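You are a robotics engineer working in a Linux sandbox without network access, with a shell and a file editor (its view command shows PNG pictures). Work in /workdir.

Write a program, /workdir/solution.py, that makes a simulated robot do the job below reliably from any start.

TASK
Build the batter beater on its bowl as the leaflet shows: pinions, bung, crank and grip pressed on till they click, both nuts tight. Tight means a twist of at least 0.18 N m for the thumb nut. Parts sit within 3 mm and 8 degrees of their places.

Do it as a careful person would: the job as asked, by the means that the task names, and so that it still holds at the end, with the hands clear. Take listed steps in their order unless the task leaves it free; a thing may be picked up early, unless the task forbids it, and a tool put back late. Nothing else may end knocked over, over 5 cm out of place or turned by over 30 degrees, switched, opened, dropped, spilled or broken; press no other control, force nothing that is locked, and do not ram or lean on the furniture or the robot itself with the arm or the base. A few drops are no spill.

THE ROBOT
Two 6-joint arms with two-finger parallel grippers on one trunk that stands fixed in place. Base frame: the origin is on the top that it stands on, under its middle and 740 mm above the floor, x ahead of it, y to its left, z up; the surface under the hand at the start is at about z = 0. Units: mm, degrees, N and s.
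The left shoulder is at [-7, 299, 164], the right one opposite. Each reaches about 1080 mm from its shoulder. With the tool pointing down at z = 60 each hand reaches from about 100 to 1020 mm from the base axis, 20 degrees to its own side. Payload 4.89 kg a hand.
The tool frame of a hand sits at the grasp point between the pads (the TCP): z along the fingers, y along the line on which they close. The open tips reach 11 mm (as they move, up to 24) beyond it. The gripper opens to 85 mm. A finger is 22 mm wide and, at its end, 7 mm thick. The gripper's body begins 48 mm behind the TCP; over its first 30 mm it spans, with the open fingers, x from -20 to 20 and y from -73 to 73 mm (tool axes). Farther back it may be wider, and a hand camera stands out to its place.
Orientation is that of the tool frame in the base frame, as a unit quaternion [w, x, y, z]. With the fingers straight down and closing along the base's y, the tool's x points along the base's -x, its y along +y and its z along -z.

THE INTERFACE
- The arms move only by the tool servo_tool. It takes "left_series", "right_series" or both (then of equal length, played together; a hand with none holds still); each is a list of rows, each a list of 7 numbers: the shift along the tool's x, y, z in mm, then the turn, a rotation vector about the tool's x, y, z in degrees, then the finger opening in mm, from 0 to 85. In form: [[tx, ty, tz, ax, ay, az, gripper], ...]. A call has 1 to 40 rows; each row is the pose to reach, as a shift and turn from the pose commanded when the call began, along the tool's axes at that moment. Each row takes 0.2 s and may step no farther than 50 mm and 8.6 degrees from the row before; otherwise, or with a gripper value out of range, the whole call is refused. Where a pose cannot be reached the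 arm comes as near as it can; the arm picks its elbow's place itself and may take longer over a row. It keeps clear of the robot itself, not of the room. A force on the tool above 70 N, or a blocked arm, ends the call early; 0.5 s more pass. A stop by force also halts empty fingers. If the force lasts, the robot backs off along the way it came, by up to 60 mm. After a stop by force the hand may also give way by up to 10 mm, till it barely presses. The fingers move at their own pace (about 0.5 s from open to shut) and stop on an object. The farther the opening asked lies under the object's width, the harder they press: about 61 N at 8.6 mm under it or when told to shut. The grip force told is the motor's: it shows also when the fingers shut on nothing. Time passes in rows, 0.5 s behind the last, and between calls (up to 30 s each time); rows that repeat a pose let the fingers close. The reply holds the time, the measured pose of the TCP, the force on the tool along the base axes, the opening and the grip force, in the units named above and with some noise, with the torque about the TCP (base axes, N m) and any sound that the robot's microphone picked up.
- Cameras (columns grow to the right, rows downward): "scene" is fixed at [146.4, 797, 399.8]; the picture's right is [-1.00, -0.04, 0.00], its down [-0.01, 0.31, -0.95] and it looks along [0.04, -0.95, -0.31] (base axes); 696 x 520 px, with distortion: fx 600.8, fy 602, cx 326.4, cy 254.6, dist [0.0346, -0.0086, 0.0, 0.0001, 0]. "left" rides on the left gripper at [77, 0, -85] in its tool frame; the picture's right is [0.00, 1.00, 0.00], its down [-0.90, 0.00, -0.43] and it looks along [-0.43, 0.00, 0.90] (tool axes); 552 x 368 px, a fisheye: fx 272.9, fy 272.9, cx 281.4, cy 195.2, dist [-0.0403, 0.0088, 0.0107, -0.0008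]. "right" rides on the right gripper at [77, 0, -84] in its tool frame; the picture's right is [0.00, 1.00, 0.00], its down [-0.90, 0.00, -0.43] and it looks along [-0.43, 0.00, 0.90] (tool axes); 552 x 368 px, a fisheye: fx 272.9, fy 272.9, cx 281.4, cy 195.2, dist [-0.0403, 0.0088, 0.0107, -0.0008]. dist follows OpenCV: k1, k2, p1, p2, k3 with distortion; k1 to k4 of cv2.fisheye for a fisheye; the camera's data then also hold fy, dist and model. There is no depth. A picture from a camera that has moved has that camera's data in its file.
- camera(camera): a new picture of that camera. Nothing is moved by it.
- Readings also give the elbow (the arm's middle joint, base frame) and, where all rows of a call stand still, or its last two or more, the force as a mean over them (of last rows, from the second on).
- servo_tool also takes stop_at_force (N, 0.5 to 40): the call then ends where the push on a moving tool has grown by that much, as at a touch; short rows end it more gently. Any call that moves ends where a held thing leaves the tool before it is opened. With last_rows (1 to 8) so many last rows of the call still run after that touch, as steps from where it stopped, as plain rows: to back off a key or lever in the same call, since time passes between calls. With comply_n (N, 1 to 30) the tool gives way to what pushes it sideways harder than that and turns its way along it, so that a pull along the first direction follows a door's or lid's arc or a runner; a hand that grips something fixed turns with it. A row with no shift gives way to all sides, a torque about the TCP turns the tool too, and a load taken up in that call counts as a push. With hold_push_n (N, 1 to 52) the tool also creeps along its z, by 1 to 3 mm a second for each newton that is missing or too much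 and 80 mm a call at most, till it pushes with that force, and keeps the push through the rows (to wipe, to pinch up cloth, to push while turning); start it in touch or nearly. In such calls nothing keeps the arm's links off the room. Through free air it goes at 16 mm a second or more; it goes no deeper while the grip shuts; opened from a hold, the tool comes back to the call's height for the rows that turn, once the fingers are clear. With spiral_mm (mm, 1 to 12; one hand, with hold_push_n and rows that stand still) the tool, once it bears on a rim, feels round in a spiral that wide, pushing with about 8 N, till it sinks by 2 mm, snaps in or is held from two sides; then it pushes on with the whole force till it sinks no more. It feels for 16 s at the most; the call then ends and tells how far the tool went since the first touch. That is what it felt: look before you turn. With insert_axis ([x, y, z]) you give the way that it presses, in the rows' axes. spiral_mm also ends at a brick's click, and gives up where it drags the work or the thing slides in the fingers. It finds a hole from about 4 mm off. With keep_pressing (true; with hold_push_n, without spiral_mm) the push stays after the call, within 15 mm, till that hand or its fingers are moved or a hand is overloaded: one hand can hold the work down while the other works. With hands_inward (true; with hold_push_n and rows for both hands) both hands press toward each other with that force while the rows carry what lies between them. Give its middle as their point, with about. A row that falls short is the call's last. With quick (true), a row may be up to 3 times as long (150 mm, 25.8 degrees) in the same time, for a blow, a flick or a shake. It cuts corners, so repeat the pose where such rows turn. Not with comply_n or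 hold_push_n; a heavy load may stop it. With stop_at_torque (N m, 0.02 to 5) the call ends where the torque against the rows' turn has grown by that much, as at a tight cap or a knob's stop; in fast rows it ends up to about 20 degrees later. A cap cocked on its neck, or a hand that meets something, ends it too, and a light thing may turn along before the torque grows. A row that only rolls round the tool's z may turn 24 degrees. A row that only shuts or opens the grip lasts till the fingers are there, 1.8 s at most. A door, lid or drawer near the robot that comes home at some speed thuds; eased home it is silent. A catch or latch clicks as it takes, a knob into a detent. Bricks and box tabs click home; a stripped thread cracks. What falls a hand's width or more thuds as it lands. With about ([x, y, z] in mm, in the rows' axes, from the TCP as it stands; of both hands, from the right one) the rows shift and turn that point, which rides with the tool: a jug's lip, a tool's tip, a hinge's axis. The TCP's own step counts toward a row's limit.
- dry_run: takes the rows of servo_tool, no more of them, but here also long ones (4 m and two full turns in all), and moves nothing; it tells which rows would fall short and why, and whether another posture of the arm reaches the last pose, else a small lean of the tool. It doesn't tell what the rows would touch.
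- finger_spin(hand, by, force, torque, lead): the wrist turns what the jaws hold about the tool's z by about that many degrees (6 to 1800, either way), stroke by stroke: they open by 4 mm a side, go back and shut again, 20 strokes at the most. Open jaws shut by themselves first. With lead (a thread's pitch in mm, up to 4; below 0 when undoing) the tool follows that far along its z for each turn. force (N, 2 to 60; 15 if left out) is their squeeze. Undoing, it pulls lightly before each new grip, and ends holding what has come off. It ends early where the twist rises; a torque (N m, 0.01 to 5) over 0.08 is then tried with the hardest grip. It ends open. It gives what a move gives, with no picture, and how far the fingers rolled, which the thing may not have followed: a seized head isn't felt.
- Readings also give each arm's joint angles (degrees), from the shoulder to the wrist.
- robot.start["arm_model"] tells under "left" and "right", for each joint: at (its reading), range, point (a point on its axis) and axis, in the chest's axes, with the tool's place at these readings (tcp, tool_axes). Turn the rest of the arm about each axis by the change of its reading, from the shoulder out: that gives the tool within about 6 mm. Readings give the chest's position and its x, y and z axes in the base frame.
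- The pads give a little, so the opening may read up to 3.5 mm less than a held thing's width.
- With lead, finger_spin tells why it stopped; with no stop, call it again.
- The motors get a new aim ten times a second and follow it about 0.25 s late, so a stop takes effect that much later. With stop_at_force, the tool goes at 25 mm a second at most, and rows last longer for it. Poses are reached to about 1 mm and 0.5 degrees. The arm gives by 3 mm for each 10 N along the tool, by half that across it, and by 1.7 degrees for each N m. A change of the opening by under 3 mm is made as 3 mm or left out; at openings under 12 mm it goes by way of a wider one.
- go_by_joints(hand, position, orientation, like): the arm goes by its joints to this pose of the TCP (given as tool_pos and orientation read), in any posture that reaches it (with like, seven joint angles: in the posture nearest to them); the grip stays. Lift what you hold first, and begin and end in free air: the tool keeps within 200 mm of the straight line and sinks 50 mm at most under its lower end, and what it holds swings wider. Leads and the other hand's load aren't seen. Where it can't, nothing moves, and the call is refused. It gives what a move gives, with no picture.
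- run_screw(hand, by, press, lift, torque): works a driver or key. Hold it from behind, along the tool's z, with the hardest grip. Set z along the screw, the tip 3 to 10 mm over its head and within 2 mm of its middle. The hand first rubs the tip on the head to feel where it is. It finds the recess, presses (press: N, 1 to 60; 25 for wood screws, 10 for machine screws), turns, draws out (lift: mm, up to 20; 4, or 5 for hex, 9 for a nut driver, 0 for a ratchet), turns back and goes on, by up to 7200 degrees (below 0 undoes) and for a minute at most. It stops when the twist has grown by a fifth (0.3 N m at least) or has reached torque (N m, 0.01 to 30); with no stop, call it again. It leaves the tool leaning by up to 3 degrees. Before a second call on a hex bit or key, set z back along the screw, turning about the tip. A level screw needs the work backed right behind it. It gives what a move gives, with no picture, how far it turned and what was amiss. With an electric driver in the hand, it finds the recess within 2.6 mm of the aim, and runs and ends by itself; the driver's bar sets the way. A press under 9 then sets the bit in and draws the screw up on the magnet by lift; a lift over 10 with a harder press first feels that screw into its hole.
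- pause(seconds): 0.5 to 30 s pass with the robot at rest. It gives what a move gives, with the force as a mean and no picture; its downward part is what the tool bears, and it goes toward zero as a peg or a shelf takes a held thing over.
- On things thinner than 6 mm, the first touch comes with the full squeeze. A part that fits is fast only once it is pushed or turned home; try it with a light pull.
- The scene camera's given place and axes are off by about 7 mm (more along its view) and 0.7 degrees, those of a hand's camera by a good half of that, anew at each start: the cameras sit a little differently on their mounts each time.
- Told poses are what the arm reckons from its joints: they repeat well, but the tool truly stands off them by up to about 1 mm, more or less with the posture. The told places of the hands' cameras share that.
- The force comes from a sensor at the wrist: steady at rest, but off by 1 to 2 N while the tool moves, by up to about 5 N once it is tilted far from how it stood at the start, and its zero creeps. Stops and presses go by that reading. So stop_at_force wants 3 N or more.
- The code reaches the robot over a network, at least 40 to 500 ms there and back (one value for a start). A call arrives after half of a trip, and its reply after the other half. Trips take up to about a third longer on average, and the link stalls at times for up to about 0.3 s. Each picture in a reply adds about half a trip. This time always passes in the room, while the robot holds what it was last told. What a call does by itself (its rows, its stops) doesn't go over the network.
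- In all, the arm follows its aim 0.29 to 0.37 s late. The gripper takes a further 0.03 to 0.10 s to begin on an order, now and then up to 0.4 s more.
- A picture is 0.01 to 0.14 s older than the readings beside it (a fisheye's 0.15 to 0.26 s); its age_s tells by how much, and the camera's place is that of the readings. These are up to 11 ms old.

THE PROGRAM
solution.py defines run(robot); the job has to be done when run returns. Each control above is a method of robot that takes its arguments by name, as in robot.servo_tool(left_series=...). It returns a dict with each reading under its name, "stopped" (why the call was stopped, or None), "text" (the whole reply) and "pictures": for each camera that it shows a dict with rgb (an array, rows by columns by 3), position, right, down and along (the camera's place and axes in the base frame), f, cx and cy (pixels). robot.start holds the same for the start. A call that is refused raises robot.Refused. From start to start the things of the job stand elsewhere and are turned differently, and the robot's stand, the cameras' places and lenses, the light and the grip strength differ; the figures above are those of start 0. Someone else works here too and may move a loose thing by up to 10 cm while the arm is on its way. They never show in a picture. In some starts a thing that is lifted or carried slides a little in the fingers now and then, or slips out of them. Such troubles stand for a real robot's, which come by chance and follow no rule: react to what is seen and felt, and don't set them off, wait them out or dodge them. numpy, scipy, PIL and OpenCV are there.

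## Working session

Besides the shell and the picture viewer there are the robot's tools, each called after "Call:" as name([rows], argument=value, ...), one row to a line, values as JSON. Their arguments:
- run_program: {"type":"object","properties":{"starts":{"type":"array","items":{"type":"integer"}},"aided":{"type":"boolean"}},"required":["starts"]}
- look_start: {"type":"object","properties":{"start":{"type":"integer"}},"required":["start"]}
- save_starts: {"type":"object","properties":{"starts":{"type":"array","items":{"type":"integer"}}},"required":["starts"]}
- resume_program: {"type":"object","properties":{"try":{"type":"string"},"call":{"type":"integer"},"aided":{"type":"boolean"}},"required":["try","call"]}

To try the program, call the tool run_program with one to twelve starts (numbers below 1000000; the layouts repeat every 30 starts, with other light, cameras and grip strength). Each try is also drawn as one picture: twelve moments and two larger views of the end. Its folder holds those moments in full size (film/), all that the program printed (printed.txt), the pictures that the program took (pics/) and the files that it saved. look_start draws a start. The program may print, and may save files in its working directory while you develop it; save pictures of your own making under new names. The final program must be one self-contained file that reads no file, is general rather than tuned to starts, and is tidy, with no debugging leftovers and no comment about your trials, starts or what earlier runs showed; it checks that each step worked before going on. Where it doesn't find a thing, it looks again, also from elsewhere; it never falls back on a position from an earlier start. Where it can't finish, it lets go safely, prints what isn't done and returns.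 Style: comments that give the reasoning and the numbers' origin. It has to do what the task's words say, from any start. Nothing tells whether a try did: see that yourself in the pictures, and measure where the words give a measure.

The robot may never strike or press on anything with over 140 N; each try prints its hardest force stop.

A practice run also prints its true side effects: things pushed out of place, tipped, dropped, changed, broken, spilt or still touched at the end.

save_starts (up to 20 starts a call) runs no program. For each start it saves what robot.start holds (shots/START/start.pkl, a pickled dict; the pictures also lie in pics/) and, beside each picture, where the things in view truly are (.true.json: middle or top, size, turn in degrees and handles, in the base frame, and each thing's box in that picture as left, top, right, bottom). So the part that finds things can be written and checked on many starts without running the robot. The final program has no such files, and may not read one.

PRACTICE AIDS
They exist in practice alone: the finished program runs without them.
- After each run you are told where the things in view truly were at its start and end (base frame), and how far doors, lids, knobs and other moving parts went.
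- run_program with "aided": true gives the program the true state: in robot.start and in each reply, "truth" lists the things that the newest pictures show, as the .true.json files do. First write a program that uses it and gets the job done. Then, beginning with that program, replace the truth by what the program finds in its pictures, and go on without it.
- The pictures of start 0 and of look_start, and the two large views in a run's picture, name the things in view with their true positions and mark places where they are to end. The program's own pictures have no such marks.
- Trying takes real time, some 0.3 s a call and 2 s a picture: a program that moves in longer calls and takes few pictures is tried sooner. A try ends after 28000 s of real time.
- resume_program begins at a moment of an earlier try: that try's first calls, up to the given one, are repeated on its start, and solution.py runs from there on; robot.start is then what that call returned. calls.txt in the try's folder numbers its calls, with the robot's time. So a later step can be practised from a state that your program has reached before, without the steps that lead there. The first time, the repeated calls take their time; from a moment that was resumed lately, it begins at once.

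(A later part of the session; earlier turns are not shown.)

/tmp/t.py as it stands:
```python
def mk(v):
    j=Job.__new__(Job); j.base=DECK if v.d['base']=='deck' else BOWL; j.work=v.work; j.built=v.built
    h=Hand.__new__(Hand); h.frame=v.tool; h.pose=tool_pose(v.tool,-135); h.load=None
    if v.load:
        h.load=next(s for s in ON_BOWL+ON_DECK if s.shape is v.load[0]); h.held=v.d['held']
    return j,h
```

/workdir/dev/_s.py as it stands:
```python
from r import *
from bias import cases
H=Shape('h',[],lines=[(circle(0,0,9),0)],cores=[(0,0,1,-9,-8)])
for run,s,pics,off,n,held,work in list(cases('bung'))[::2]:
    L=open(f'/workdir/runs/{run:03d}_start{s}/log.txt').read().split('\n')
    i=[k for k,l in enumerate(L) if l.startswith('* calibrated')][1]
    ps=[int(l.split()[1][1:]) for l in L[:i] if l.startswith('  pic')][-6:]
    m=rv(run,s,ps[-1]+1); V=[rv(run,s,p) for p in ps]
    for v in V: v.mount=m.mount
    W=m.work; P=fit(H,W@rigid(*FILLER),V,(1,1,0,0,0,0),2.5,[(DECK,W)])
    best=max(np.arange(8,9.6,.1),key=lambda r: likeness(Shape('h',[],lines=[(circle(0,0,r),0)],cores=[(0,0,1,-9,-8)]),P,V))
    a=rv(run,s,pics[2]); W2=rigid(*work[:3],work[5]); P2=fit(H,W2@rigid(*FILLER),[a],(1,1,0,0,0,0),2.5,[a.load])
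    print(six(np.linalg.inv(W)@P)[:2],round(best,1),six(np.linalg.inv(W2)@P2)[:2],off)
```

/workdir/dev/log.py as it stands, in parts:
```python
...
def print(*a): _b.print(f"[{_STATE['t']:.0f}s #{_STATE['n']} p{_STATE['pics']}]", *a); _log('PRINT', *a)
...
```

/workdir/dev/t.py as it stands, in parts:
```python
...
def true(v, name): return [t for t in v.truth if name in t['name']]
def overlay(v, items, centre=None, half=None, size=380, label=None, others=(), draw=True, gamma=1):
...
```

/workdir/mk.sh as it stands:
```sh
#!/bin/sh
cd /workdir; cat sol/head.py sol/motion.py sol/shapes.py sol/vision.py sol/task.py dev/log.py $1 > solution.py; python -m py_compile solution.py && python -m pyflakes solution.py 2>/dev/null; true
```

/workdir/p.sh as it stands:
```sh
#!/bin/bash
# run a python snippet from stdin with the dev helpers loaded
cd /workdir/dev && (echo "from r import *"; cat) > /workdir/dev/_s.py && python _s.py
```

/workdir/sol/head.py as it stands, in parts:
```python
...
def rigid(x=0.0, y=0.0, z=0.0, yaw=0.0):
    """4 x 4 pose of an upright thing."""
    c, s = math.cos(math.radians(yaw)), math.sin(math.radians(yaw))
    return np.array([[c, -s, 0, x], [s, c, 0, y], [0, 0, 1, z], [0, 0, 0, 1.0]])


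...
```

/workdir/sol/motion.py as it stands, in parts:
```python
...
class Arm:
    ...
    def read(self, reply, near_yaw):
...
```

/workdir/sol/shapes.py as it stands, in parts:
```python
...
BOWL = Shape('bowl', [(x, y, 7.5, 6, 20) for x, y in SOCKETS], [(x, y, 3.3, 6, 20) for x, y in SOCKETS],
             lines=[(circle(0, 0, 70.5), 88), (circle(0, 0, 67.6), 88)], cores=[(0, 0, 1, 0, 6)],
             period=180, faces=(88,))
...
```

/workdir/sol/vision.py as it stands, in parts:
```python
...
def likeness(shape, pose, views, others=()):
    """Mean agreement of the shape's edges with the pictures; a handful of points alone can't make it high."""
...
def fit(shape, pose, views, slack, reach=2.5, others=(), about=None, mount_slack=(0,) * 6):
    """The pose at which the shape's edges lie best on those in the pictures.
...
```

Call:
run_program(starts=[80,82,85], aided=true)

```text
start 80: the program ran to its end; ended at 1353 s after 619 calls; force stops 0; side effects: none; picture: runs/062_start80/film.png
truly, at the start (base frame, mm): whisking bowl middle [136.0, -17.0, 44.0], turned -86.0 degrees; wire whisk head middle [191.0, 234.0, 64.0], turned -90.0 degrees; wire whisk head middle [190.0, 144.0, 64.0], turned -90.0 degrees; gear deck middle [50.0, 189.0, 39.0], turned -90.0 degrees; beater bush middle [5.0, -164.0, 17.0], turned -90.0 degrees; bridge post middle [121.0, -164.0, 24.0], turned -90.0 degrees; beater bush middle [5.0, -230.0, 17.0], turned -90.0 degrees; bridge post middle [121.0, -230.0, 24.0], turned -90.0 degrees; gear washer middle [121.0, -296.0, 15.0], turned -90.0 degrees; drive gear middle [188.0, -168.0, 38.0], turned -90.0 degrees; gear bridge middle [260.0, 188.0, 15.0], turned 0.0 degrees; small pinion middle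 [63.0, -164.0, 15.0], turned -90.0 degrees; thumb nut middle [5.0, -296.0, 17.0], turned -90.0 degrees; small pinion middle [63.0, -230.0, 15.0], turned -90.0 degrees; thumb nut middle [63.0, -296.0, 17.0], turned -90.0 degrees; beater crank middle [258.0, -204.0, 22.0], turned -90.0 degrees
truly, at the end (base frame, mm): whisking bowl middle [171.0, -17.0, 44.0], turned -80.0 degrees; wire whisk head middle [164.0, 17.0, 59.0], turned -80.0 degrees; gear deck middle [170.0, -17.0, 109.0], turned -79.0 degrees; beater bush middle [164.0, 17.0, 95.0], turned 11.0 degrees; bridge post middle [125.0, -26.0, 106.0], turned -169.0 degrees; bridge post middle [215.0, -8.0, 106.0], turned -169.0 degrees; drive gear middle [170.0, -17.0, 130.0], turned -80.0 degrees; gear bridge middle [170.0, -17.0, 124.0], turned -79.0 degrees; small pinion middle [164.0, 17.0, 107.0], turned -82.0 degrees; thumb nut middle [215.0, -8.0, 136.0], turned -100.0 degrees; small pinion middle [176.0, -50.0, 107.0], turned -79.0 degrees; thumb nut middle [125.0, -25.0, 136.0], turned -98.0 degrees; beater crank middle [174.0, -42.0, 157.0], turned -80.0 degrees; crank grip middle [179.0, -66.0, 170.0], turned -81.0 degrees; filler bung middle [137.0, -56.0, 96.0], turned -78.0 degrees; parts board middle [130.0, -230.0, 5.0], turned -90.0 degrees
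[174s #80 p28] Trying again: the bowl has moved.
[236s #105 p36] Trying again: the bowl has moved.
[298s #129 p44] Trying again: the bowl has moved.
[365s #155 p53] Trying again: the bowl has moved.
[1353s #619 p152] The batter beater is built.

start 82: the program ran to its end; ended at 1494 s after 647 calls; force stops 0; side effects: none; picture: runs/062_start82/film.png
truly, at the start (base frame, mm): whisking bowl middle [165.0, -17.0, 44.0], turned -109.0 degrees; wire whisk head middle [194.0, 258.0, 64.0], turned -90.0 degrees; wire whisk head middle [194.0, 168.0, 64.0], turned -90.0 degrees; gear deck middle [54.0, 214.0, 39.0], turned -90.0 degrees; beater bush middle [5.0, -164.0, 17.0], turned -90.0 degrees; bridge post middle [121.0, -164.0, 24.0], turned -90.0 degrees; beater bush middle [5.0, -230.0, 17.0], turned -90.0 degrees; bridge post middle [121.0, -230.0, 24.0], turned -90.0 degrees; gear washer middle [121.0, -296.0, 15.0], turned -90.0 degrees; drive gear middle [188.0, -168.0, 38.0], turned -90.0 degrees; gear bridge middle [264.0, 213.0, 15.0], turned 0.0 degrees; small pinion middle [63.0, -164.0, 15.0], turned -90.0 degrees; thumb nut middle [5.0, -296.0, 17.0], turned -90.0 degrees; small pinion middle [63.0, -230.0, 15.0], turned -90.0 degrees; thumb nut middle [63.0, -296.0, 17.0], turned -90.0 degrees; beater crank middle [258.0, -204.0, 22.0], turned -90.0 degrees
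truly, at the end (base frame, mm): whisking bowl middle [168.0, -17.0, 44.0], turned -114.0 degrees; wire whisk head middle [181.0, 15.0, 59.0], turned -112.0 degrees; gear deck middle [169.0, -16.0, 109.0], turned -112.0 degrees; drive gear middle [169.0, -17.0, 130.0], turned -108.0 degrees; gear bridge middle [169.0, -16.0, 124.0], turned -111.0 degrees; small pinion middle [181.0, 15.0, 107.0], turned -118.0 degrees; thumb nut middle [211.0, -33.0, 136.0], turned -132.0 degrees; small pinion middle [156.0, -48.0, 107.0], turned -115.0 degrees; thumb nut middle [126.0, 1.0, 136.0], turned -133.0 degrees; beater crank middle [160.0, -40.0, 157.0], turned -109.0 degrees; crank grip middle [152.0, -63.0, 171.0], turned -111.0 degrees; filler bung middle [119.0, -32.0, 96.0], turned -112.0 degrees; parts board middle [130.0, -230.0, 5.0], turned -90.0 degrees; parts board middle [132.0, 204.0, 11.0], turned -90.0 degrees; batter beater leaflet middle [409.0, -327.0, 133.0], turned -92.0 degrees
[174s #75 p27] Trying again: the bowl has moved.
[238s #99 p35] Trying again: the bowl has moved.
[308s #128 p45] Trying again: the bowl has moved.
[374s #153 p53] Trying again: the bowl has moved.
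[438s #177 p61] Trying again: the bowl has moved.
[1494s #647 p160] The batter beater is built.

start 85: the program ran to its end; ended at 949 s after 530 calls; force stops 0; side effects: none; picture: runs/062_start85/film.png
truly, at the start (base frame, mm): whisking bowl middle [139.0, -26.0, 44.0], turned -84.0 degrees; wire whisk head middle [197.0, 254.0, 64.0], turned -94.0 degrees; wire whisk head middle [191.0, 164.0, 64.0], turned -94.0 degrees; gear deck middle [54.0, 218.0, 39.0], turned -94.0 degrees; beater bush middle [5.0, -164.0, 17.0], turned -90.0 degrees; bridge post middle [121.0, -164.0, 24.0], turned -90.0 degrees; beater bush middle [5.0, -230.0, 17.0], turned -90.0 degrees; bridge post middle [121.0, -230.0, 24.0], turned -90.0 degrees; gear washer middle [121.0, -296.0, 15.0], turned -90.0 degrees; drive gear middle [188.0, -168.0, 38.0], turned -90.0 degrees; gear bridge middle [264.0, 205.0, 15.0], turned -4.0 degrees; small pinion middle [63.0, -164.0, 15.0], turned -90.0 degrees; thumb nut middle [5.0, -296.0, 17.0], turned -90.0 degrees; small pinion middle [63.0, -230.0, 15.0], turned -90.0 degrees; thumb nut middle [63.0, -296.0, 17.0], turned -90.0 degrees; beater crank middle [258.0, -204.0, 22.0], turned -90.0 degrees
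truly, at the end (base frame, mm): whisking bowl middle [168.0, -27.0, 44.0], turned -87.0 degrees; wire whisk head middle [165.0, 7.0, 59.0], turned -92.0 degrees; gear deck middle [168.0, -27.0, 109.0], turned -84.0 degrees; drive gear middle [167.0, -27.0, 130.0], turned -83.0 degrees; gear bridge middle [167.0, -27.0, 124.0], turned -84.0 degrees; small pinion middle [165.0, 7.0, 107.0], turned -91.0 degrees; thumb nut middle [213.0, -22.0, 136.0], turned -107.0 degrees; small pinion middle [171.0, -61.0, 107.0], turned -89.0 degrees; thumb nut middle [122.0, -31.0, 136.0], turned -106.0 degrees; beater crank middle [170.0, -52.0, 157.0], turned -84.0 degrees; crank grip middle [173.0, -76.0, 170.0], turned -82.0 degrees; filler bung middle [131.0, -64.0, 96.0], turned -83.0 degrees; parts board middle [130.0, -230.0, 5.0], turned -90.0 degrees; batter beater leaflet middle [433.0, -241.0, 133.0], turned -98.0 degrees; parts board middle [131.0, 203.0, 11.0], turned -94.0 degrees
[949s #530 p117] The batter beater is built.
```

```bash
cd /workdir && python dev/sum.py 62; for s in 80 82; do echo == $s; grep -n "^\* work\|^====\|PRINT\|calibrated\|^-- search\|^-- find\|pic p0[0-6]" runs/062_start$s/log.txt | awk '/==== bush/{exit} {print}' | grep -B1 "work\|====\|PRINT\|calib" | grep -v '^--$' | cut -c1-190 | head -60; done
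```

```text
062_start80 grip 51 | whisk:1 lost | whisk:1 | deck:0 lost !the bowl has moved. | deck:1 lost !the bowl has moved. | deck:1 lost !the bowl has moved. | deck:1 lost lost !the bowl has moved. | deck:3 lost | bush:2 p | bush:2 | bung:7 snap35 | washer:1 | gear:1 | pinion:1 snap35 | pinion:1 snap35 | post:1 | post:4 | bridge:1 | nut:1 13x0.32 p | nut:1 slid[0.0, 3.0]x1 13x0.3 p | crank:1 snap20 | grip:1 snap20
062_start82 grip 61 | whisk:1 | whisk:1 | deck:0 lost !the bowl has moved. | deck:1 lost !the bowl has moved. | deck:1 lost !the bowl has moved. | deck:1 lost !the bowl has moved. | deck:1 lost !the bowl has moved. | deck:3 | bush:4 | bush:2 p | bung:1 snap35 | washer:2 | gear:1 | pinion:4 snap20 | pinion:1 snap20 | post:1 | post:2 | bridge:1 | nut:1 13x0.31 p | nut:1 13x0.32 p | crank:1 snap35 | grip:3 snap20
062_start85 grip 61 | whisk:3 lost | whisk:2 | deck:2 | bush:2 | bush:2 p | bung:1 snap20 | washer:7 | gear:1 | pinion:1 snap35 | pinion:1 snap35 | post:1 | post:1 | bridge:3 | nut:1 13x0.31 p | nut:1 13x0.3 p | crank:1 snap20 | grip:3 snap20
== 80
18:  pic p006 #18
19:* calibrated [-1.39, 3.03, -14.0, -0.02, -0.06, 0.04] deck [50.34, 188.88, 23.3, 0.0, 0.0, -0.46] [([50.0, 189.0, 39.0], -90.0, 0)]
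20:-- find_work
22:  pic p007 #20
23:-- search_work
24:* work True [135.66, -17.71, -0.01, -0.08, -0.03, 3.62] like 0.65 [([136.0, -17.0, 44.0], -86.0, 0)]
26:  pic p008 #22
27:* work True [135.75, -17.51, 0.24, -0.07, 0.02, 3.79] like 0.76 [([136.0, -17.0, 44.0], -86.0, 0)]
28:==== whisk (0, 34) t=48 #22
35:  pic p009 #28
36:* work False [135.75, -17.51, 0.24, -0.07, 0.02, 3.79] like 0.14 [([167.0, -17.0, 44.0], -85.0, 0)]
37:-- search_work
38:* work True [167.27, -16.83, -0.08, -0.01, 0.01, 4.23] like 0.83 [([167.0, -17.0, 44.0], -85.0, 0)]
57:  pic p015 #43
59:* work True [166.9, -16.76, -0.11, -0.03, 0.14, 3.19] like 0.66 [([167.0, -17.0, 44.0], -85.0, 0)]
61:  pic p016 #45
63:* work True [166.98, -16.66, 0.6, -0.12, 0.04, 4.71] like 0.78 [([167.0, -17.0, 44.0], -85.0, 0)]
71:  pic p017 #50
72:* work True [167.02, -17.03, 0.22, -0.01, -0.05, 4.47] like 0.73 [([167.0, -17.0, 44.0], -85.0, 0)]
74:==== whisk (0, -34) t=114 #50
87:  pic p020 #59
89:* work True [167.07, -16.87, -0.44, -0.09, 0.04, 4.78] like 0.60 [([167.0, -17.0, 44.0], -85.0, 0)]
91:  pic p021 #61
93:* work True [166.83, -16.45, 0.67, -0.05, 0.01, 5.71] like 0.59 [([167.0, -17.0, 44.0], -85.0, 0)]
102:  pic p022 #67
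103:* work True [167.02, -16.86, 0.27, -0.05, -0.01, 4.51] like 0.57 [([167.0, -17.0, 44.0], -85.0, 0)]
105:==== deck (0, 0) t=147 #67
108:  pic p023 #69
109:* work True [166.77, -16.96, 0.37, 0.05, -0.0, 4.5] like 0.56 [([167.0, -17.0, 44.0], -85.0, 0)]
122:  pic p026 #78
124:* work False [166.77, -16.96, 0.37, 0.05, -0.0, 4.5] like 0.47 [([167.0, -17.0, 44.0], -85.0, 0)]
125:-- search_work
126:-- find_work
128:  pic p027 #80
129:-- search_work
130:* work True [166.64, -16.9, 0.34, 0.03, 0.03, 6.37] like 0.57 [([167.0, -17.0, 44.0], -85.0, 0)]
131:PRINT Trying again: the bowl has moved.
132:==== deck (0, 0) t=174 #80
143:  pic p028 #88
144:* work True [166.68, -17.12, 0.26, 0.07, 0.01, 4.32] like 0.57 [([167.0, -17.0, 44.0], -85.0, 0)]
164:  pic p034 #103
166:* work False [166.68, -17.12, 0.26, 0.07, 0.01, 4.32] like 0.47 [([167.0, -17.0, 44.0], -85.0, 0)]
167:-- search_work
168:-- find_work
170:  pic p035 #105
171:-- search_work
172:* work True [166.56, -17.15, 0.17, -0.0, 0.03, 5.59] like 0.53 [([167.0, -17.0, 44.0], -85.0, 0)]
173:PRINT Trying again: the bowl has moved.
174:==== deck (0, 0) t=236 #105
184:  pic p036 #112
185:* work True [166.61, -17.13, 0.27, 0.01, 0.01, 4.37] like 0.54 [([167.0, -17.0, 44.0], -85.0, 0)]
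205:  pic p042 #127
207:* work False [166.61, -17.13, 0.27, 0.01, 0.01, 4.37] like 0.49 [([167.0, -17.0, 44.0], -85.0, 0)]
208:-- search_work
209:-- find_work
211:  pic p043 #129
212:-- search_work
213:* work True [166.83, -17.12, 0.14, -0.04, 0.01, 32.09] like 0.56 [([167.0, -17.0, 44.0], -85.0, 0)]
214:PRINT Trying again: the bowl has moved.
215:==== deck (0, 0) t=298 #129
== 82
18:  pic p006 #18
19:* calibrated [0.5, 0.58, 2.66, -0.08, 0.0, 0.35] deck [54.28, 213.64, 23.3, 0.0, 0.0, -0.25] [([54.0, 214.0, 39.0], -90.0, 0)]
20:-- find_work
22:  pic p007 #20
23:-- search_work
24:* work True [164.26, -17.17, 0.12, 0.04, -0.05, -21.3] like 0.67 [([165.0, -17.0, 44.0], -109.0, 0)]
26:  pic p008 #22
27:* work True [164.45, -16.95, 0.17, 0.01, 0.01, -19.01] like 0.81 [([165.0, -17.0, 44.0], -109.0, 0)]
28:==== whisk (0, 34) t=51 #22
48:  pic p014 #37
50:* work True [164.2, -16.9, -0.22, -0.03, 0.11, -19.8] like 0.71 [([165.0, -17.0, 44.0], -109.0, 0)]
52:  pic p015 #39
54:* work True [164.74, -16.69, 0.5, -0.11, 0.03, -18.75] like 0.80 [([165.0, -17.0, 44.0], -109.0, 0)]
63:  pic p016 #45
64:* work True [164.05, -16.34, -0.09, 0.06, 0.01, -18.59] like 0.69 [([164.0, -17.0, 44.0], -108.0, 0)]
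66:==== whisk (0, -34) t=109 #45
79:  pic p019 #54
81:* work True [164.37, -16.61, -0.32, -0.1, 0.03, -18.4] like 0.67 [([164.0, -17.0, 44.0], -108.0, 0)]
83:  pic p020 #56
85:* work True [164.75, -16.02, 0.11, -0.04, -0.03, -18.89] like 0.59 [([164.0, -17.0, 44.0], -108.0, 0)]
94:  pic p021 #62
95:* work True [164.66, -16.46, 0.08, -0.07, 0.0, -18.59] like 0.57 [([164.0, -16.0, 44.0], -108.0, 0)]
97:==== deck (0, 0) t=145 #62
100:  pic p022 #64
101:* work True [164.18, -16.25, 0.24, 0.01, -0.03, -18.49] like 0.63 [([164.0, -16.0, 44.0], -108.0, 0)]
114:  pic p025 #73
116:* work False [164.18, -16.25, 0.24, 0.01, -0.03, -18.49] like 0.50 [([164.0, -16.0, 44.0], -108.0, 0)]
117:-- search_work
118:-- find_work
120:  pic p026 #75
121:-- search_work
122:* work True [163.94, -16.33, 0.38, -0.02, 0.01, -18.35] like 0.67 [([164.0, -16.0, 44.0], -108.0, 0)]
123:PRINT Trying again: the bowl has moved.
124:==== deck (0, 0) t=174 #75
134:  pic p027 #82
135:* work True [164.07, -16.25, 0.2, -0.01, -0.03, -18.45] like 0.56 [([164.0, -16.0, 44.0], -108.0, 0)]
155:  pic p033 #97
157:* work False [164.07, -16.25, 0.2, -0.01, -0.03, -18.45] like 0.49 [([164.0, -16.0, 44.0], -108.0, 0)]
158:-- search_work
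159:-- find_work
161:  pic p034 #99
162:-- search_work
163:* work True [163.99, -16.5, 0.24, -0.04, -0.02, -45.81] like 0.62 [([164.0, -16.0, 44.0], -108.0, 0)]
164:PRINT Trying again: the bowl has moved.
165:==== deck (0, 0) t=238 #99
176:  pic p035 #107
177:* work True [164.1, -16.3, 0.04, -0.02, 0.02, -30.14] like 0.52 [([164.0, -16.0, 44.0], -108.0, 0)]
179:  pic p036 #109
180:* work True [164.06, -16.32, 0.28, 0.03, -0.05, -18.22] like 0.62 [([164.0, -16.0, 44.0], -108.0, 0)]
182:  pic p037 #111
183:* work True [164.32, -16.18, 0.2, 0.04, -0.02, -18.6] like 0.60 [([164.0, -16.0, 44.0], -108.0, 0)]
203:  pic p043 #126
205:* work False [164.32, -16.18, 0.2, 0.04, -0.02, -18.6] like 0.49 [([164.0, -16.0, 44.0], -108.0, 0)]
206:-- search_work
207:-- find_work
209:  pic p044 #128
210:-- search_work
211:* work True [164.02, -16.29, 0.39, 0.01, 0.02, -17.11] like 0.64 [([164.0, -16.0, 44.0], -108.0, 0)]
212:PRINT Trying again: the bowl has moved.
213:==== deck (0, 0) t=308 #128
```

```bash
cd /workdir && cat dev/t.py | head -70; ls -d runs/*/ | wc -l; du -sh runs; df -h /workdir | tail -1; nproc; for r in runs/0[4-6]*_start*; do [ -f $r/p010.pkl ] && echo -n "$(basename $r) "; done
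```

```text
"""offline test helpers"""
import sys, time; sys.path.insert(0, '/workdir/dev')
from vis import *
import types
_m = types.ModuleType('solv'); sys.modules['solv'] = _m
exec(''.join(open(f'/workdir/sol/{n}.py').read() for n in ('head', 'motion', 'shapes', 'vision')), _m.__dict__)
globals().update({k: v for k, v in _m.__dict__.items() if not k.startswith('__')})
np.set_printoptions(precision=2, suppress=True, linewidth=200)
def view(d, mount):
    p, q = d['tool']; T = np.eye(4); T[:3, 3] = p
    T[:3, :3] = q if np.shape(q) == (3, 3) else Rotation.from_quat([*q[1:], q[0]]).as_matrix()
    v = View(d, mount, T, d.get('gap', 34)); t = d.get('truth'); v.truth = (t['things'] if isinstance(t, dict) else t) or []
    return v
def six(T): return np.r_[T[:3, 3], Rotation.from_matrix(T[:3, :3]).as_rotvec(degrees=True)]
def true(v, name): return [t for t in v.truth if name in t['name']]
def overlay(v, items, centre=None, half=None, size=380, label=None, others=(), draw=True, gamma=1):
    if centre is None:
        uv = v.project(apply(items[0][1], items[0][0].points)); centre = (uv.min(0)+uv.max(0))/2; half = half or (uv.max(0)-uv.min(0)).max()*0.6+3
    s = size/(2*half); M = np.array([[s, 0, size/2-s*centre[0]], [0, s, size/2-s*centre[1]]])
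    im = cv2.warpAffine(np.ascontiguousarray(v.picture['rgb'][..., ::-1]), M, (size, size), flags=cv2.INTER_CUBIC)
    if gamma != 1: im = (255*(im/255.)**gamma).astype(np.uint8)
    for sh, pose in items if draw else []:
        _, px, n = v.edges(sh, pose, others)
        if not len(px): continue
        for p, a in zip(px, v.agreement(px, n)):
            q = (M[:, :2] @ p+M[:, 2])*16; cv2.circle(im, (int(q[0]), int(q[1])), 18, (0, 255, 0) if a > 0.4 else (255, 0, 255), -1, cv2.LINE_AA, 4)
    if label: cv2.putText(im, label, (4, 14), 0, 0.45, (0, 255, 255), 1)
    return im
STARTS20 = (16, 9, 3, 4, 22, 25, 12, 17)
KIT = [(BUSH, 5, -164), (BUSH, 5, -230), (PINION, 63, -164), (PINION, 63, -230), (POST, 121, -164), (POST, 121, -230), (NUT, 5, -296), (NUT, 63, -296),
       (WASHER, 121, -296), (GEAR, 188, -168), (GRIP, 185, -238), (BUNG, 185, -298), (CRANK, 258, -180)]
def kit(s): return [(sh, rigid(x, y+(50 if s == 4 else 0), 10)) for sh, x, y in KIT]
def left20(s):
    mount = np.eye(4); V = [view(pic(20, s, n), mount) for n in range(9, 13)]
    sel = [(sh, P) for sh, P in kit(s) if sh in (BUSH, POST, NUT, WASHER, BUNG)]
    ALL = Shape('all', [(x+P[0, 3], y+P[1, 3], r, a, b) for sh, P in sel for x, y, r, a, b in sh.drums], [(x+P[0, 3], y+P[1, 3], r, a, b) for sh, P in sel for x, y, r, a, b in sh.bores])
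    best = []
    for dx in (-4, 0, 4):
        for dy in (-4, 0, 4):
            mount[:] = twist([dx, dy, 0, 0, 0, 0]); fit(ALL, rigid(z=10), V[:2], (0.01, 0, 0, 0, 0, 0), reach=5, mount_slack=(4, 4, 4, .6, .6, .6)); best.append((likeness(ALL, rigid(z=10), V[:2]), mount.copy()))
    mount[:] = max(best, key=lambda b: b[0])[1]
    fit(ALL, rigid(z=10), V, (0.01, 0, 0, 0, 0, 0), reach=8, mount_slack=(4, 4, 4, .6, .6, .6))
    return V
def left0():
    mount = np.eye(4); V = [view(pic(11, 0, f'cal{i}'), mount) for i in range(5)]
    D = fit(DECK, rigid(156, -13.5, 93.5, 2), V, (5, 5, 0.01, 0, 0, 5), reach=12, mount_slack=(4, 4, 6, .6, .6, .6))
    return mount, D
131
3.9G	runs
/dev/vda        252G  5.5G   76G   7% /
2
040_start42 040_start43 041_start44 041_start45 041_start46 041_start47 041_start48 041_start49 041_start50 041_start51 041_start52 041_start53 041_start54 041_start55 042_start56 042_start57 042_start58 042_start59 042_start60 042_start61 042_start62 043_start56 043_start57 044_start58 044_start59 045_start60 045_start61 046_start42 046_start43 046_start45 046_start47 047_start45 050_start64 050_start65 054_start60 055_start61 057_start61 058_start47 059_start66 060_start66 060_start67 060_start68 060_start69 060_start70 060_start71 060_start72 060_start73 060_start74 060_start75 062_start80 062_start82 062_start85 
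```

```bash
cd /workdir && ./p.sh <<'E'
ims=[]
for s,ns in ((80,(22,23,26,43)),(82,(21,25,34,35))):
    for n in ns:
        v=rv(62,s,n); t=true(v,'bowl')[0]
        P=rigid(*t['centre'][:2],0,t['yaw']+90)
        P=fit(BOWL,P,[v],(1,1,.3,0,0,.3),2.5,[v.load] if v.load else [])
        ims.append(overlay(v,[(BOWL,P)],others=[v.load] if v.load else [],size=400,label=f"{s} p{n} {likeness(BOWL,P,[v],[v.load] if v.load else []):.2f}"))
cv2.imwrite('/tmp/a.png',np.vstack([np.hstack(ims[:4]),np.hstack(ims[4:])]))
E
```

```text
(no output)
```

View /tmp/a.png

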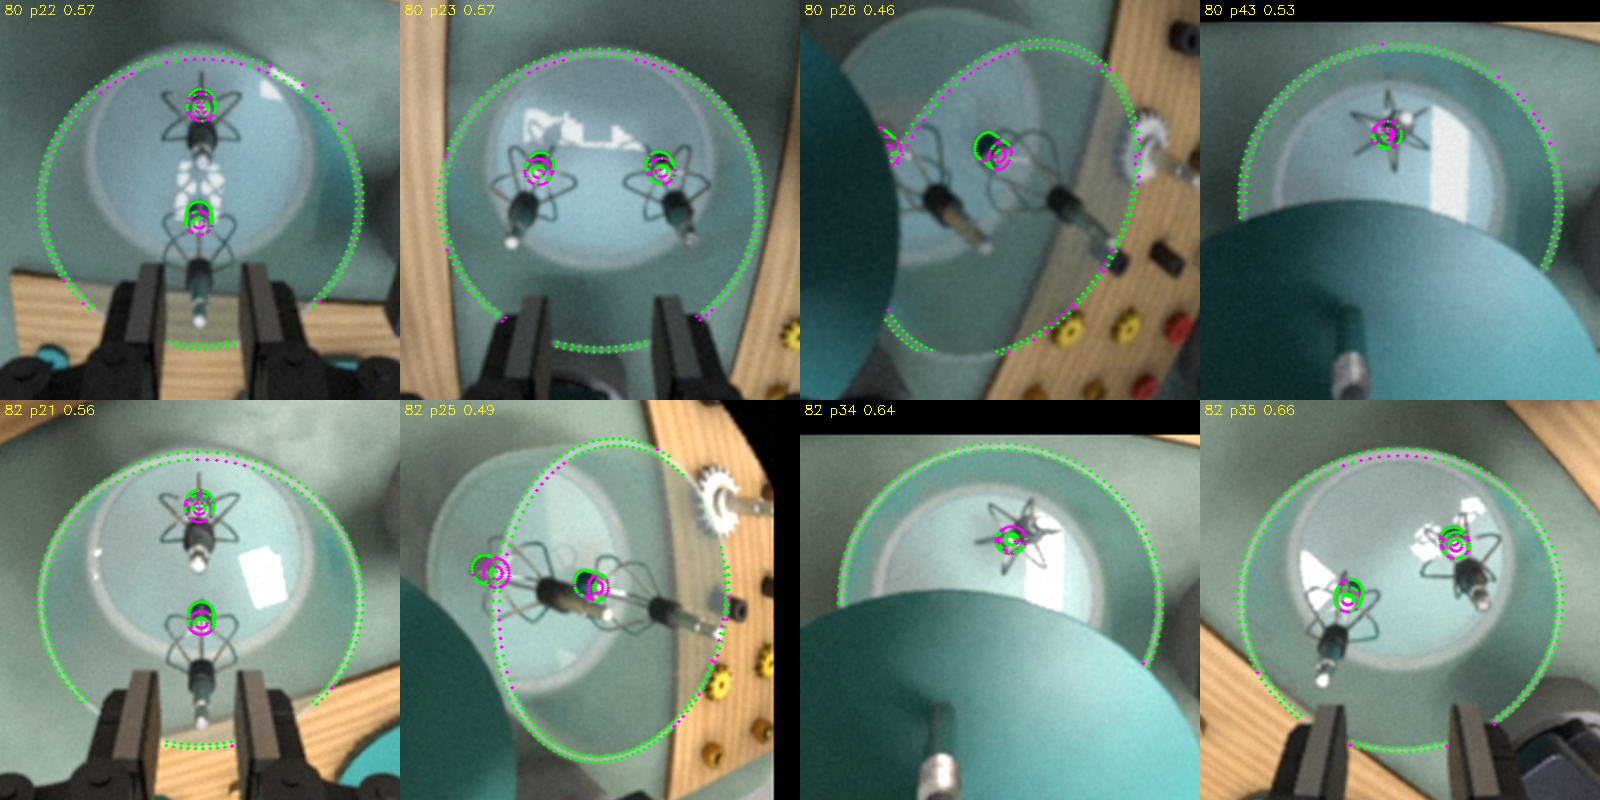

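```bash
cd /workdir && cat > dev/wk.py <<'E'
import glob,re,ast,collections,numpy as np
st=collections.defaultdict(list)
for d in sorted(glob.glob('/workdir/runs/0[3-9]*_start*')):
    try: L=open(d+'/log.txt').read().split('\n')
    except: continue
    step=None;k=0;prev=''
    for i,ln in enumerate(L):
        if ln.startswith('===='): step=ln[5:].split(' t=')[0]; k=0
        m=re.match(r'\* work (\w+) (\[.*?\]) like (\S+) (.*)',ln)
        if m and step:
            w=ast.literal_eval(m[2]); t=ast.literal_eval(m[4]); held=L[i-1].startswith('* held')
            if not t: continue
            e=np.hypot(w[0]-t[0][0][0],w[1]-t[0][0][1]); ey=(w[5]-t[0][1]-90+90)%180-90
            st[(step[:14],held,w[2]>50)].append((float(m[3]),e,ey,m[1]=='True',d.split('/')[-1]))
for k,v in st.items():
    ok=[x for x in v if x[1]<4]; bad=[x for x in v if x[1]>=4]
    l=np.array([x[0] for x in ok]); ey=np.array([abs(x[2]) for x in ok if x[3]])
    print(k,len(ok),'like min/5%/med',l.min(),np.percentile(l,5).round(2),np.median(l).round(2),'yaw err 95%/max',np.percentile(ey,95).round(1),ey.max().round(1),'| moved:',sorted(x[0] for x in bad)[-4:])
E
python dev/wk.py
```

```text
('whisk (0, 34)', True, False) 109 like min/5%/med 0.59 0.68 0.8 yaw err 95%/max 1.3 2.0 | moved: []
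('whisk (0, 34)', False, False) 61 like min/5%/med 0.64 0.69 0.76 yaw err 95%/max 0.6 0.8 | moved: [0.12, 0.13, 0.14, 0.14]
('whisk (0, -34)', True, False) 97 like min/5%/med 0.3 0.58 0.65 yaw err 95%/max 1.1 1.9 | moved: []
('whisk (0, -34)', False, False) 51 like min/5%/med 0.5 0.53 0.6 yaw err 95%/max 0.6 0.9 | moved: []
('deck (0, 0)', False, False) 73 like min/5%/med 0.44 0.54 0.61 yaw err 95%/max 6.8 27.8 | moved: []
('deck (0, 0)', True, False) 53 like min/5%/med 0.46 0.48 0.58 yaw err 95%/max 0.8 1.0 | moved: []
('deck (0, 0)', False, True) 69 like min/5%/med 0.64 0.68 0.73 yaw err 95%/max 0.6 0.9 | moved: []
('bush (0, 34)', True, True) 86 like min/5%/med 0.65 0.7 0.75 yaw err 95%/max 0.6 0.7 | moved: []
('bush (0, 34)', False, True) 43 like min/5%/med 0.7 0.72 0.75 yaw err 95%/max 0.7 0.7 | moved: []
('bush (0, -34)', True, True) 76 like min/5%/med 0.67 0.7 0.75 yaw err 95%/max 0.6 0.7 | moved: []
('bush (0, -34)', False, True) 38 like min/5%/med 0.72 0.75 0.79 yaw err 95%/max 0.5 0.7 | moved: []
('bung (-40, -33', True, True) 50 like min/5%/med 0.65 0.67 0.7 yaw err 95%/max 0.8 0.8 | moved: []
('bung (-40, -33', False, True) 23 like min/5%/med 0.68 0.69 0.73 yaw err 95%/max 0.6 1.0 | moved: []
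('washer (0, 0)', True, True) 74 like min/5%/med 0.62 0.66 0.72 yaw err 95%/max 0.7 1.0 | moved: []
('washer (0, 0)', False, True) 36 like min/5%/med 0.65 0.65 0.69 yaw err 95%/max 0.7 0.7 | moved: []
('drive gear (0,', True, True) 72 like min/5%/med 0.66 0.68 0.72 yaw err 95%/max 0.6 0.8 | moved: []
('drive gear (0,', False, True) 39 like min/5%/med 0.6 0.64 0.71 yaw err 95%/max 0.7 0.9 | moved: []
('pinion (0, 34)', True, True) 72 like min/5%/med 0.62 0.63 0.7 yaw err 95%/max 0.7 1.2 | moved: []
('pinion (0, 34)', False, True) 36 like min/5%/med 0.62 0.64 0.67 yaw err 95%/max 0.8 1.1 | moved: []
('pinion (0, -34', True, True) 72 like min/5%/med 0.62 0.63 0.68 yaw err 95%/max 0.8 0.9 | moved: []
('pinion (0, -34', False, True) 39 like min/5%/med 0.6 0.62 0.66 yaw err 95%/max 0.6 0.7 | moved: []
('post (46, 0)', True, True) 72 like min/5%/med 0.61 0.64 0.7 yaw err 95%/max 0.7 0.9 | moved: []
('post (46, 0)', False, True) 36 like min/5%/med 0.56 0.56 0.6 yaw err 95%/max 0.5 0.6 | moved: []
('post (-46, 0)', True, True) 74 like min/5%/med 0.54 0.55 0.6 yaw err 95%/max 0.5 0.7 | moved: []
('post (-46, 0)', False, True) 36 like min/5%/med 0.57 0.59 0.64 yaw err 95%/max 0.6 0.7 | moved: []
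('bridge (0, 0)', True, True) 72 like min/5%/med 0.52 0.57 0.62 yaw err 95%/max 1.0 1.2 | moved: []
('bridge (0, 0)', False, True) 36 like min/5%/med 0.59 0.6 0.64 yaw err 95%/max 0.9 1.0 | moved: []
('thumb nut (46,', True, True) 72 like min/5%/med 0.65 0.66 0.68 yaw err 95%/max 0.7 1.1 | moved: []
('thumb nut (46,', False, True) 36 like min/5%/med 0.66 0.68 0.69 yaw err 95%/max 0.6 0.9 | moved: []
('thumb nut (-46', True, True) 77 like min/5%/med 0.65 0.67 0.7 yaw err 95%/max 0.6 0.9 | moved: [0.2]
('thumb nut (-46', False, True) 37 like min/5%/med 0.61 0.63 0.67 yaw err 95%/max 0.6 1.1 | moved: []
('crank (0, 0)', True, True) 76 like min/5%/med 0.64 0.67 0.7 yaw err 95%/max 0.7 0.8 | moved: []
('crank (0, 0)', False, True) 36 like min/5%/med 0.66 0.7 0.72 yaw err 95%/max 0.6 0.7 | moved: []
('grip (0, -48.3', True, True) 72 like min/5%/med 0.66 0.68 0.7 yaw err 95%/max 0.8 1.0 | moved: []
('grip (0, -48.3', False, True) 52 like min/5%/med 0.62 0.64 0.68 yaw err 95%/max 0.9 1.0 | moved: []
('bung (-40.3, -', True, True) 26 like min/5%/med 0.62 0.65 0.7 yaw err 95%/max 0.5 0.5 | moved: []
('bung (-40.3, -', False, True) 13 like min/5%/med 0.7 0.71 0.72 yaw err 95%/max 0.9 1.0 | moved: []
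```

```bash
cd /workdir && ls runs/061_start82/pics | grep png | tr '\n' ' '; echo; awk 'NR>=40 && NR<=200' runs/061_start82/calls.txt | awk '{printf "%s:%s:%s ", $1,$2,substr($4,1,1)}'; echo; ls runs/061_start85/pics | grep png | tail -20 | tr '\n' ' '; echo; awk 'NR>=255' runs/061_start85/calls.txt | awk '{printf "%s:%s:%s ", $1,$2,substr($4,1,1)}'; cat dev/resume.py
```

```text
000_left.png 000_right.png 000_scene.png 008_right.png 011_right.png 013_right.png 016_right.png 018_right.png 021_right.png 023_right.png 026_right.png 028_right.png 031_right.png 033_right.png 036_right.png 040_right.png 043_right.png 048_right.png 051_right.png 058_right.png 062_right.png 064_right.png 069_right.png 072_right.png 169_right.png 176_right.png 179_right.png 181_right.png 184_right.png 186_right.png 188_right.png 191_right.png 193_right.png 195_right.png 198_right.png 200_right.png 202_right.png 206_right.png 208_right.png 212_right.png 214_right.png 217_right.png 219_right.png 269_right.png 271_right.png 273_right.png 275_right.png 277_right.png 279_right.png 282_right.png 284_right.png 286_right.png 289_right.png 291_right.png 293_right.png 296_right.png 298_right.png 300_right.png 303_right.png 305_right.png 307_right.png 310_right.png 312_right.png 314_right.png 
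40:104.6:s 41:105.8:s 42:109.2:s 43:111.1:s 44:113.3:s 45:113.8:c 46:114.7:d 47:117.4:s 48:117.9:c 49:122.5:s 50:123.0:c 51:124.8:s 52:126.4:s 53:130.1:s 54:130.6:c 55:137.7:s 56:138.2:c 57:140.8:s 58:142.0:s 59:145.0:s 60:146.3:s 61:147.6:s 62:149.3:s 63:150.6:s 64:151.9:s 65:153.6:s 66:154.9:s 67:156.3:s 68:158.0:s 69:159.2:s 70:161.0:s 71:162.2:s 72:163.5:s 73:165.3:s 74:166.6:s 75:167.9:s 76:169.7:s 77:171.0:s 78:172.3:s 79:173.9:s 80:175.2:s 81:176.6:s 82:178.3:s 83:179.6:s 84:180.9:s 85:182.6:s 86:183.8:s 87:185.1:s 88:186.9:s 89:188.1:s 90:189.4:s 91:191.1:s 92:192.4:s 93:193.8:s 94:195.4:s 95:196.7:s 96:197.9:s 97:199.7:s 98:201.1:s 99:202.5:s 100:204.3:s 101:205.7:s 102:206.9:s 103:208.7:s 104:209.9:s 105:211.3:s 106:213.1:s 107:214.3:s 108:215.6:s 109:217.3:s 110:218.6:s 111:219.9:s 112:221.6:s 113:222.9:s 114:224.2:s 115:225.9:s 116:227.2:s 117:229.0:s 118:230.2:s 119:231.5:s 120:233.3:s 121:234.5:s 122:235.8:s 123:237.5:s 124:238.8:s 125:240.1:s 126:241.8:s 127:243.0:s 128:244.3:s 129:246.1:s 130:247.5:s 131:248.8:s 132:250.5:s 133:251.8:s 134:253.1:s 135:254.9:s 136:256.1:s 137:257.6:s 138:259.4:s 139:263.5:s 140:265.2:s 141:265.7:c 142:267.8:s 143:269.1:s 144:272.8:s 145:274.7:s 146:276.4:s 147:278.3:s 148:278.8:c 149:281.1:s 150:281.7:c 151:283.8:s 152:284.4:c 153:306.2:s 154:306.7:c 155:309.0:s 156:309.5:c 157:311.7:s 158:312.1:c 159:344.8:s 160:345.4:c 161:347.7:s 162:348.2:c 163:350.3:s 164:350.8:c 165:383.8:s 166:384.3:c 167:386.6:s 168:387.1:c 169:389.2:s 170:389.7:c 171:407.4:d 172:409.7:s 173:410.2:c 174:415.0:s 175:415.5:c 176:417.8:s 177:419.5:s 178:423.2:s 179:423.7:c 180:426.2:s 181:426.7:c 182:429.1:s 183:429.6:c 184:436.8:s 185:437.2:c 186:439.4:s 187:440.7:s 188:442.7:s 189:444.1:s 190:445.5:s 191:447.2:s 192:448.6:s 193:449.9:s 194:451.6:s 195:452.9:s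 196:454.6:s 197:455.8:s 198:457.1:s 199:458.8:s 200:460.0:s 
279_left.png 281_left.png 285_left.png 287_left.png 291_left.png 293_left.png 300_left.png 303_left.png 305_left.png 309_left.png 311_left.png 318_left.png 326_left.png 328_left.png 333_left.png 335_left.png 343_left.png 348_left.png 354_left.png 359_left.png 
255:442.3:s 256:442.4:c 257:444.4:s 258:445.2:s 259:447.9:s 260:449.4:s 261:451.1:s 262:451.2:c 263:451.7:d 264:454.2:s 265:454.3:c 266:458.3:s 267:458.4:c 268:460.3:s 269:461.6:s 270:464.5:s 271:464.6:c 272:469.6:s 273:469.7:c 274:471.2:s 275:472.2:s 276:474.4:s 277:475.9:s 278:477.8:s 279:477.9:c 280:479.8:s 281:482.2:s 282:483.9:s 283:485.7:s 284:486.8:s 285:487.0:d 286:490.5:s 287:490.7:c 288:494.9:s 289:495.0:c 290:496.7:s 291:498.0:s 292:501.0:s 293:501.1:c 294:506.2:s 295:506.3:c 296:508.3:s 297:510.3:s 298:511.2:s 299:512.1:s 300:513.6:s 301:515.1:s 302:516.8:s 303:516.9:c 304:518.6:s 305:520.1:s 306:521.0:s 307:522.7:s 308:522.8:c 309:524.7:s 310:526.2:s 311:527.1:s 312:528.8:s 313:528.9:c 314:530.8:s 315:532.2:s 316:533.1:s 317:534.8:s 318:534.9:c 319:536.0:s 320:537.0:s """python dev/resume.py RUN START PIC < body : builds solution.py that goes on from that picture's state"""
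import sys, pickle, subprocess, textwrap
run, start, n = map(int, sys.argv[1:4])
d = pickle.load(open(f'/workdir/runs/{run:03d}_start{start}/p{n:03d}.pkl', 'rb'))
L = lambda a: f'np.array({a.tolist()})'
src = f'''

def _resumed(robot):
    job = Job(robot)
    SH = {{s.name: s for s in (BOWL, WHISK, DECK, BUSH, BUNG, WASHER, GEAR, PINION, POST, BRIDGE, NUT, CRANK, GRIP)}}
    job.left.mount[:], job.right.mount[:] = {L(d['mounts'][0])}, {L(d['mounts'][1])}
    job.work, job.base = {L(d['work'])}, SH[{d['base']!r}]
    job.built = [{', '.join(f"(SH[{k!r}], {L(p)})" for k, p in d['built'])}]
    job.to_do = (ON_BOWL + ON_DECK)[-{d['todo']}:]
    left, right = job.left, job.right
    for h in (left, right):
        h.read(robot.start, h.yaw); h.aim = h.pose.copy(); h.opening = min(h.gap, 85)
    def show(tag, *names):
        t = robot.camera(camera='scene')['truth']; t = t['things'] if isinstance(t, dict) else t
        _log('SHOW', tag, [(x['name'], x['centre'], x['yaw'], x['tilt']) for x in t if any(n in x['name'] for n in names)])
{textwrap.indent(sys.stdin.read(), '    ')}

def run(robot):
    try: _resumed(_Spy(robot))
    except Exception: _log(_tb.format_exc()); _b.print(_tb.format_exc()[-600:])
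'''
open('/workdir/dev/x.py', 'w').write(src)
subprocess.run(['/workdir/mk.sh', 'dev/x.py'])
print('picture was call', d['call'])
```

```bash
cd /workdir && python - <<'E'
import cv2,numpy as np
def crop(r,n,h='right',box=(181,130,381,330)):
    im=cv2.imread(f'runs/{r}/pics/{n:03d}_{h}.png')[box[1]:box[3],box[0]:box[2]]
    im=cv2.resize(im,(400,400),interpolation=cv2.INTER_CUBIC); im=(255*(im/255)**.8).astype(np.uint8)
    cv2.putText(im,str(n),(4,16),0,.6,(0,255,255),2); return im
ns=[40,43,48,51,62,64,69,72,169,176,212,214,217,219,269,271]
ims=[crop('061_start82',n) for n in ns]
cv2.imwrite('/tmp/a.png',np.vstack([np.hstack(ims[i:i+4]) for i in range(0,16,4)]))
E
```

```text
(no output)
```

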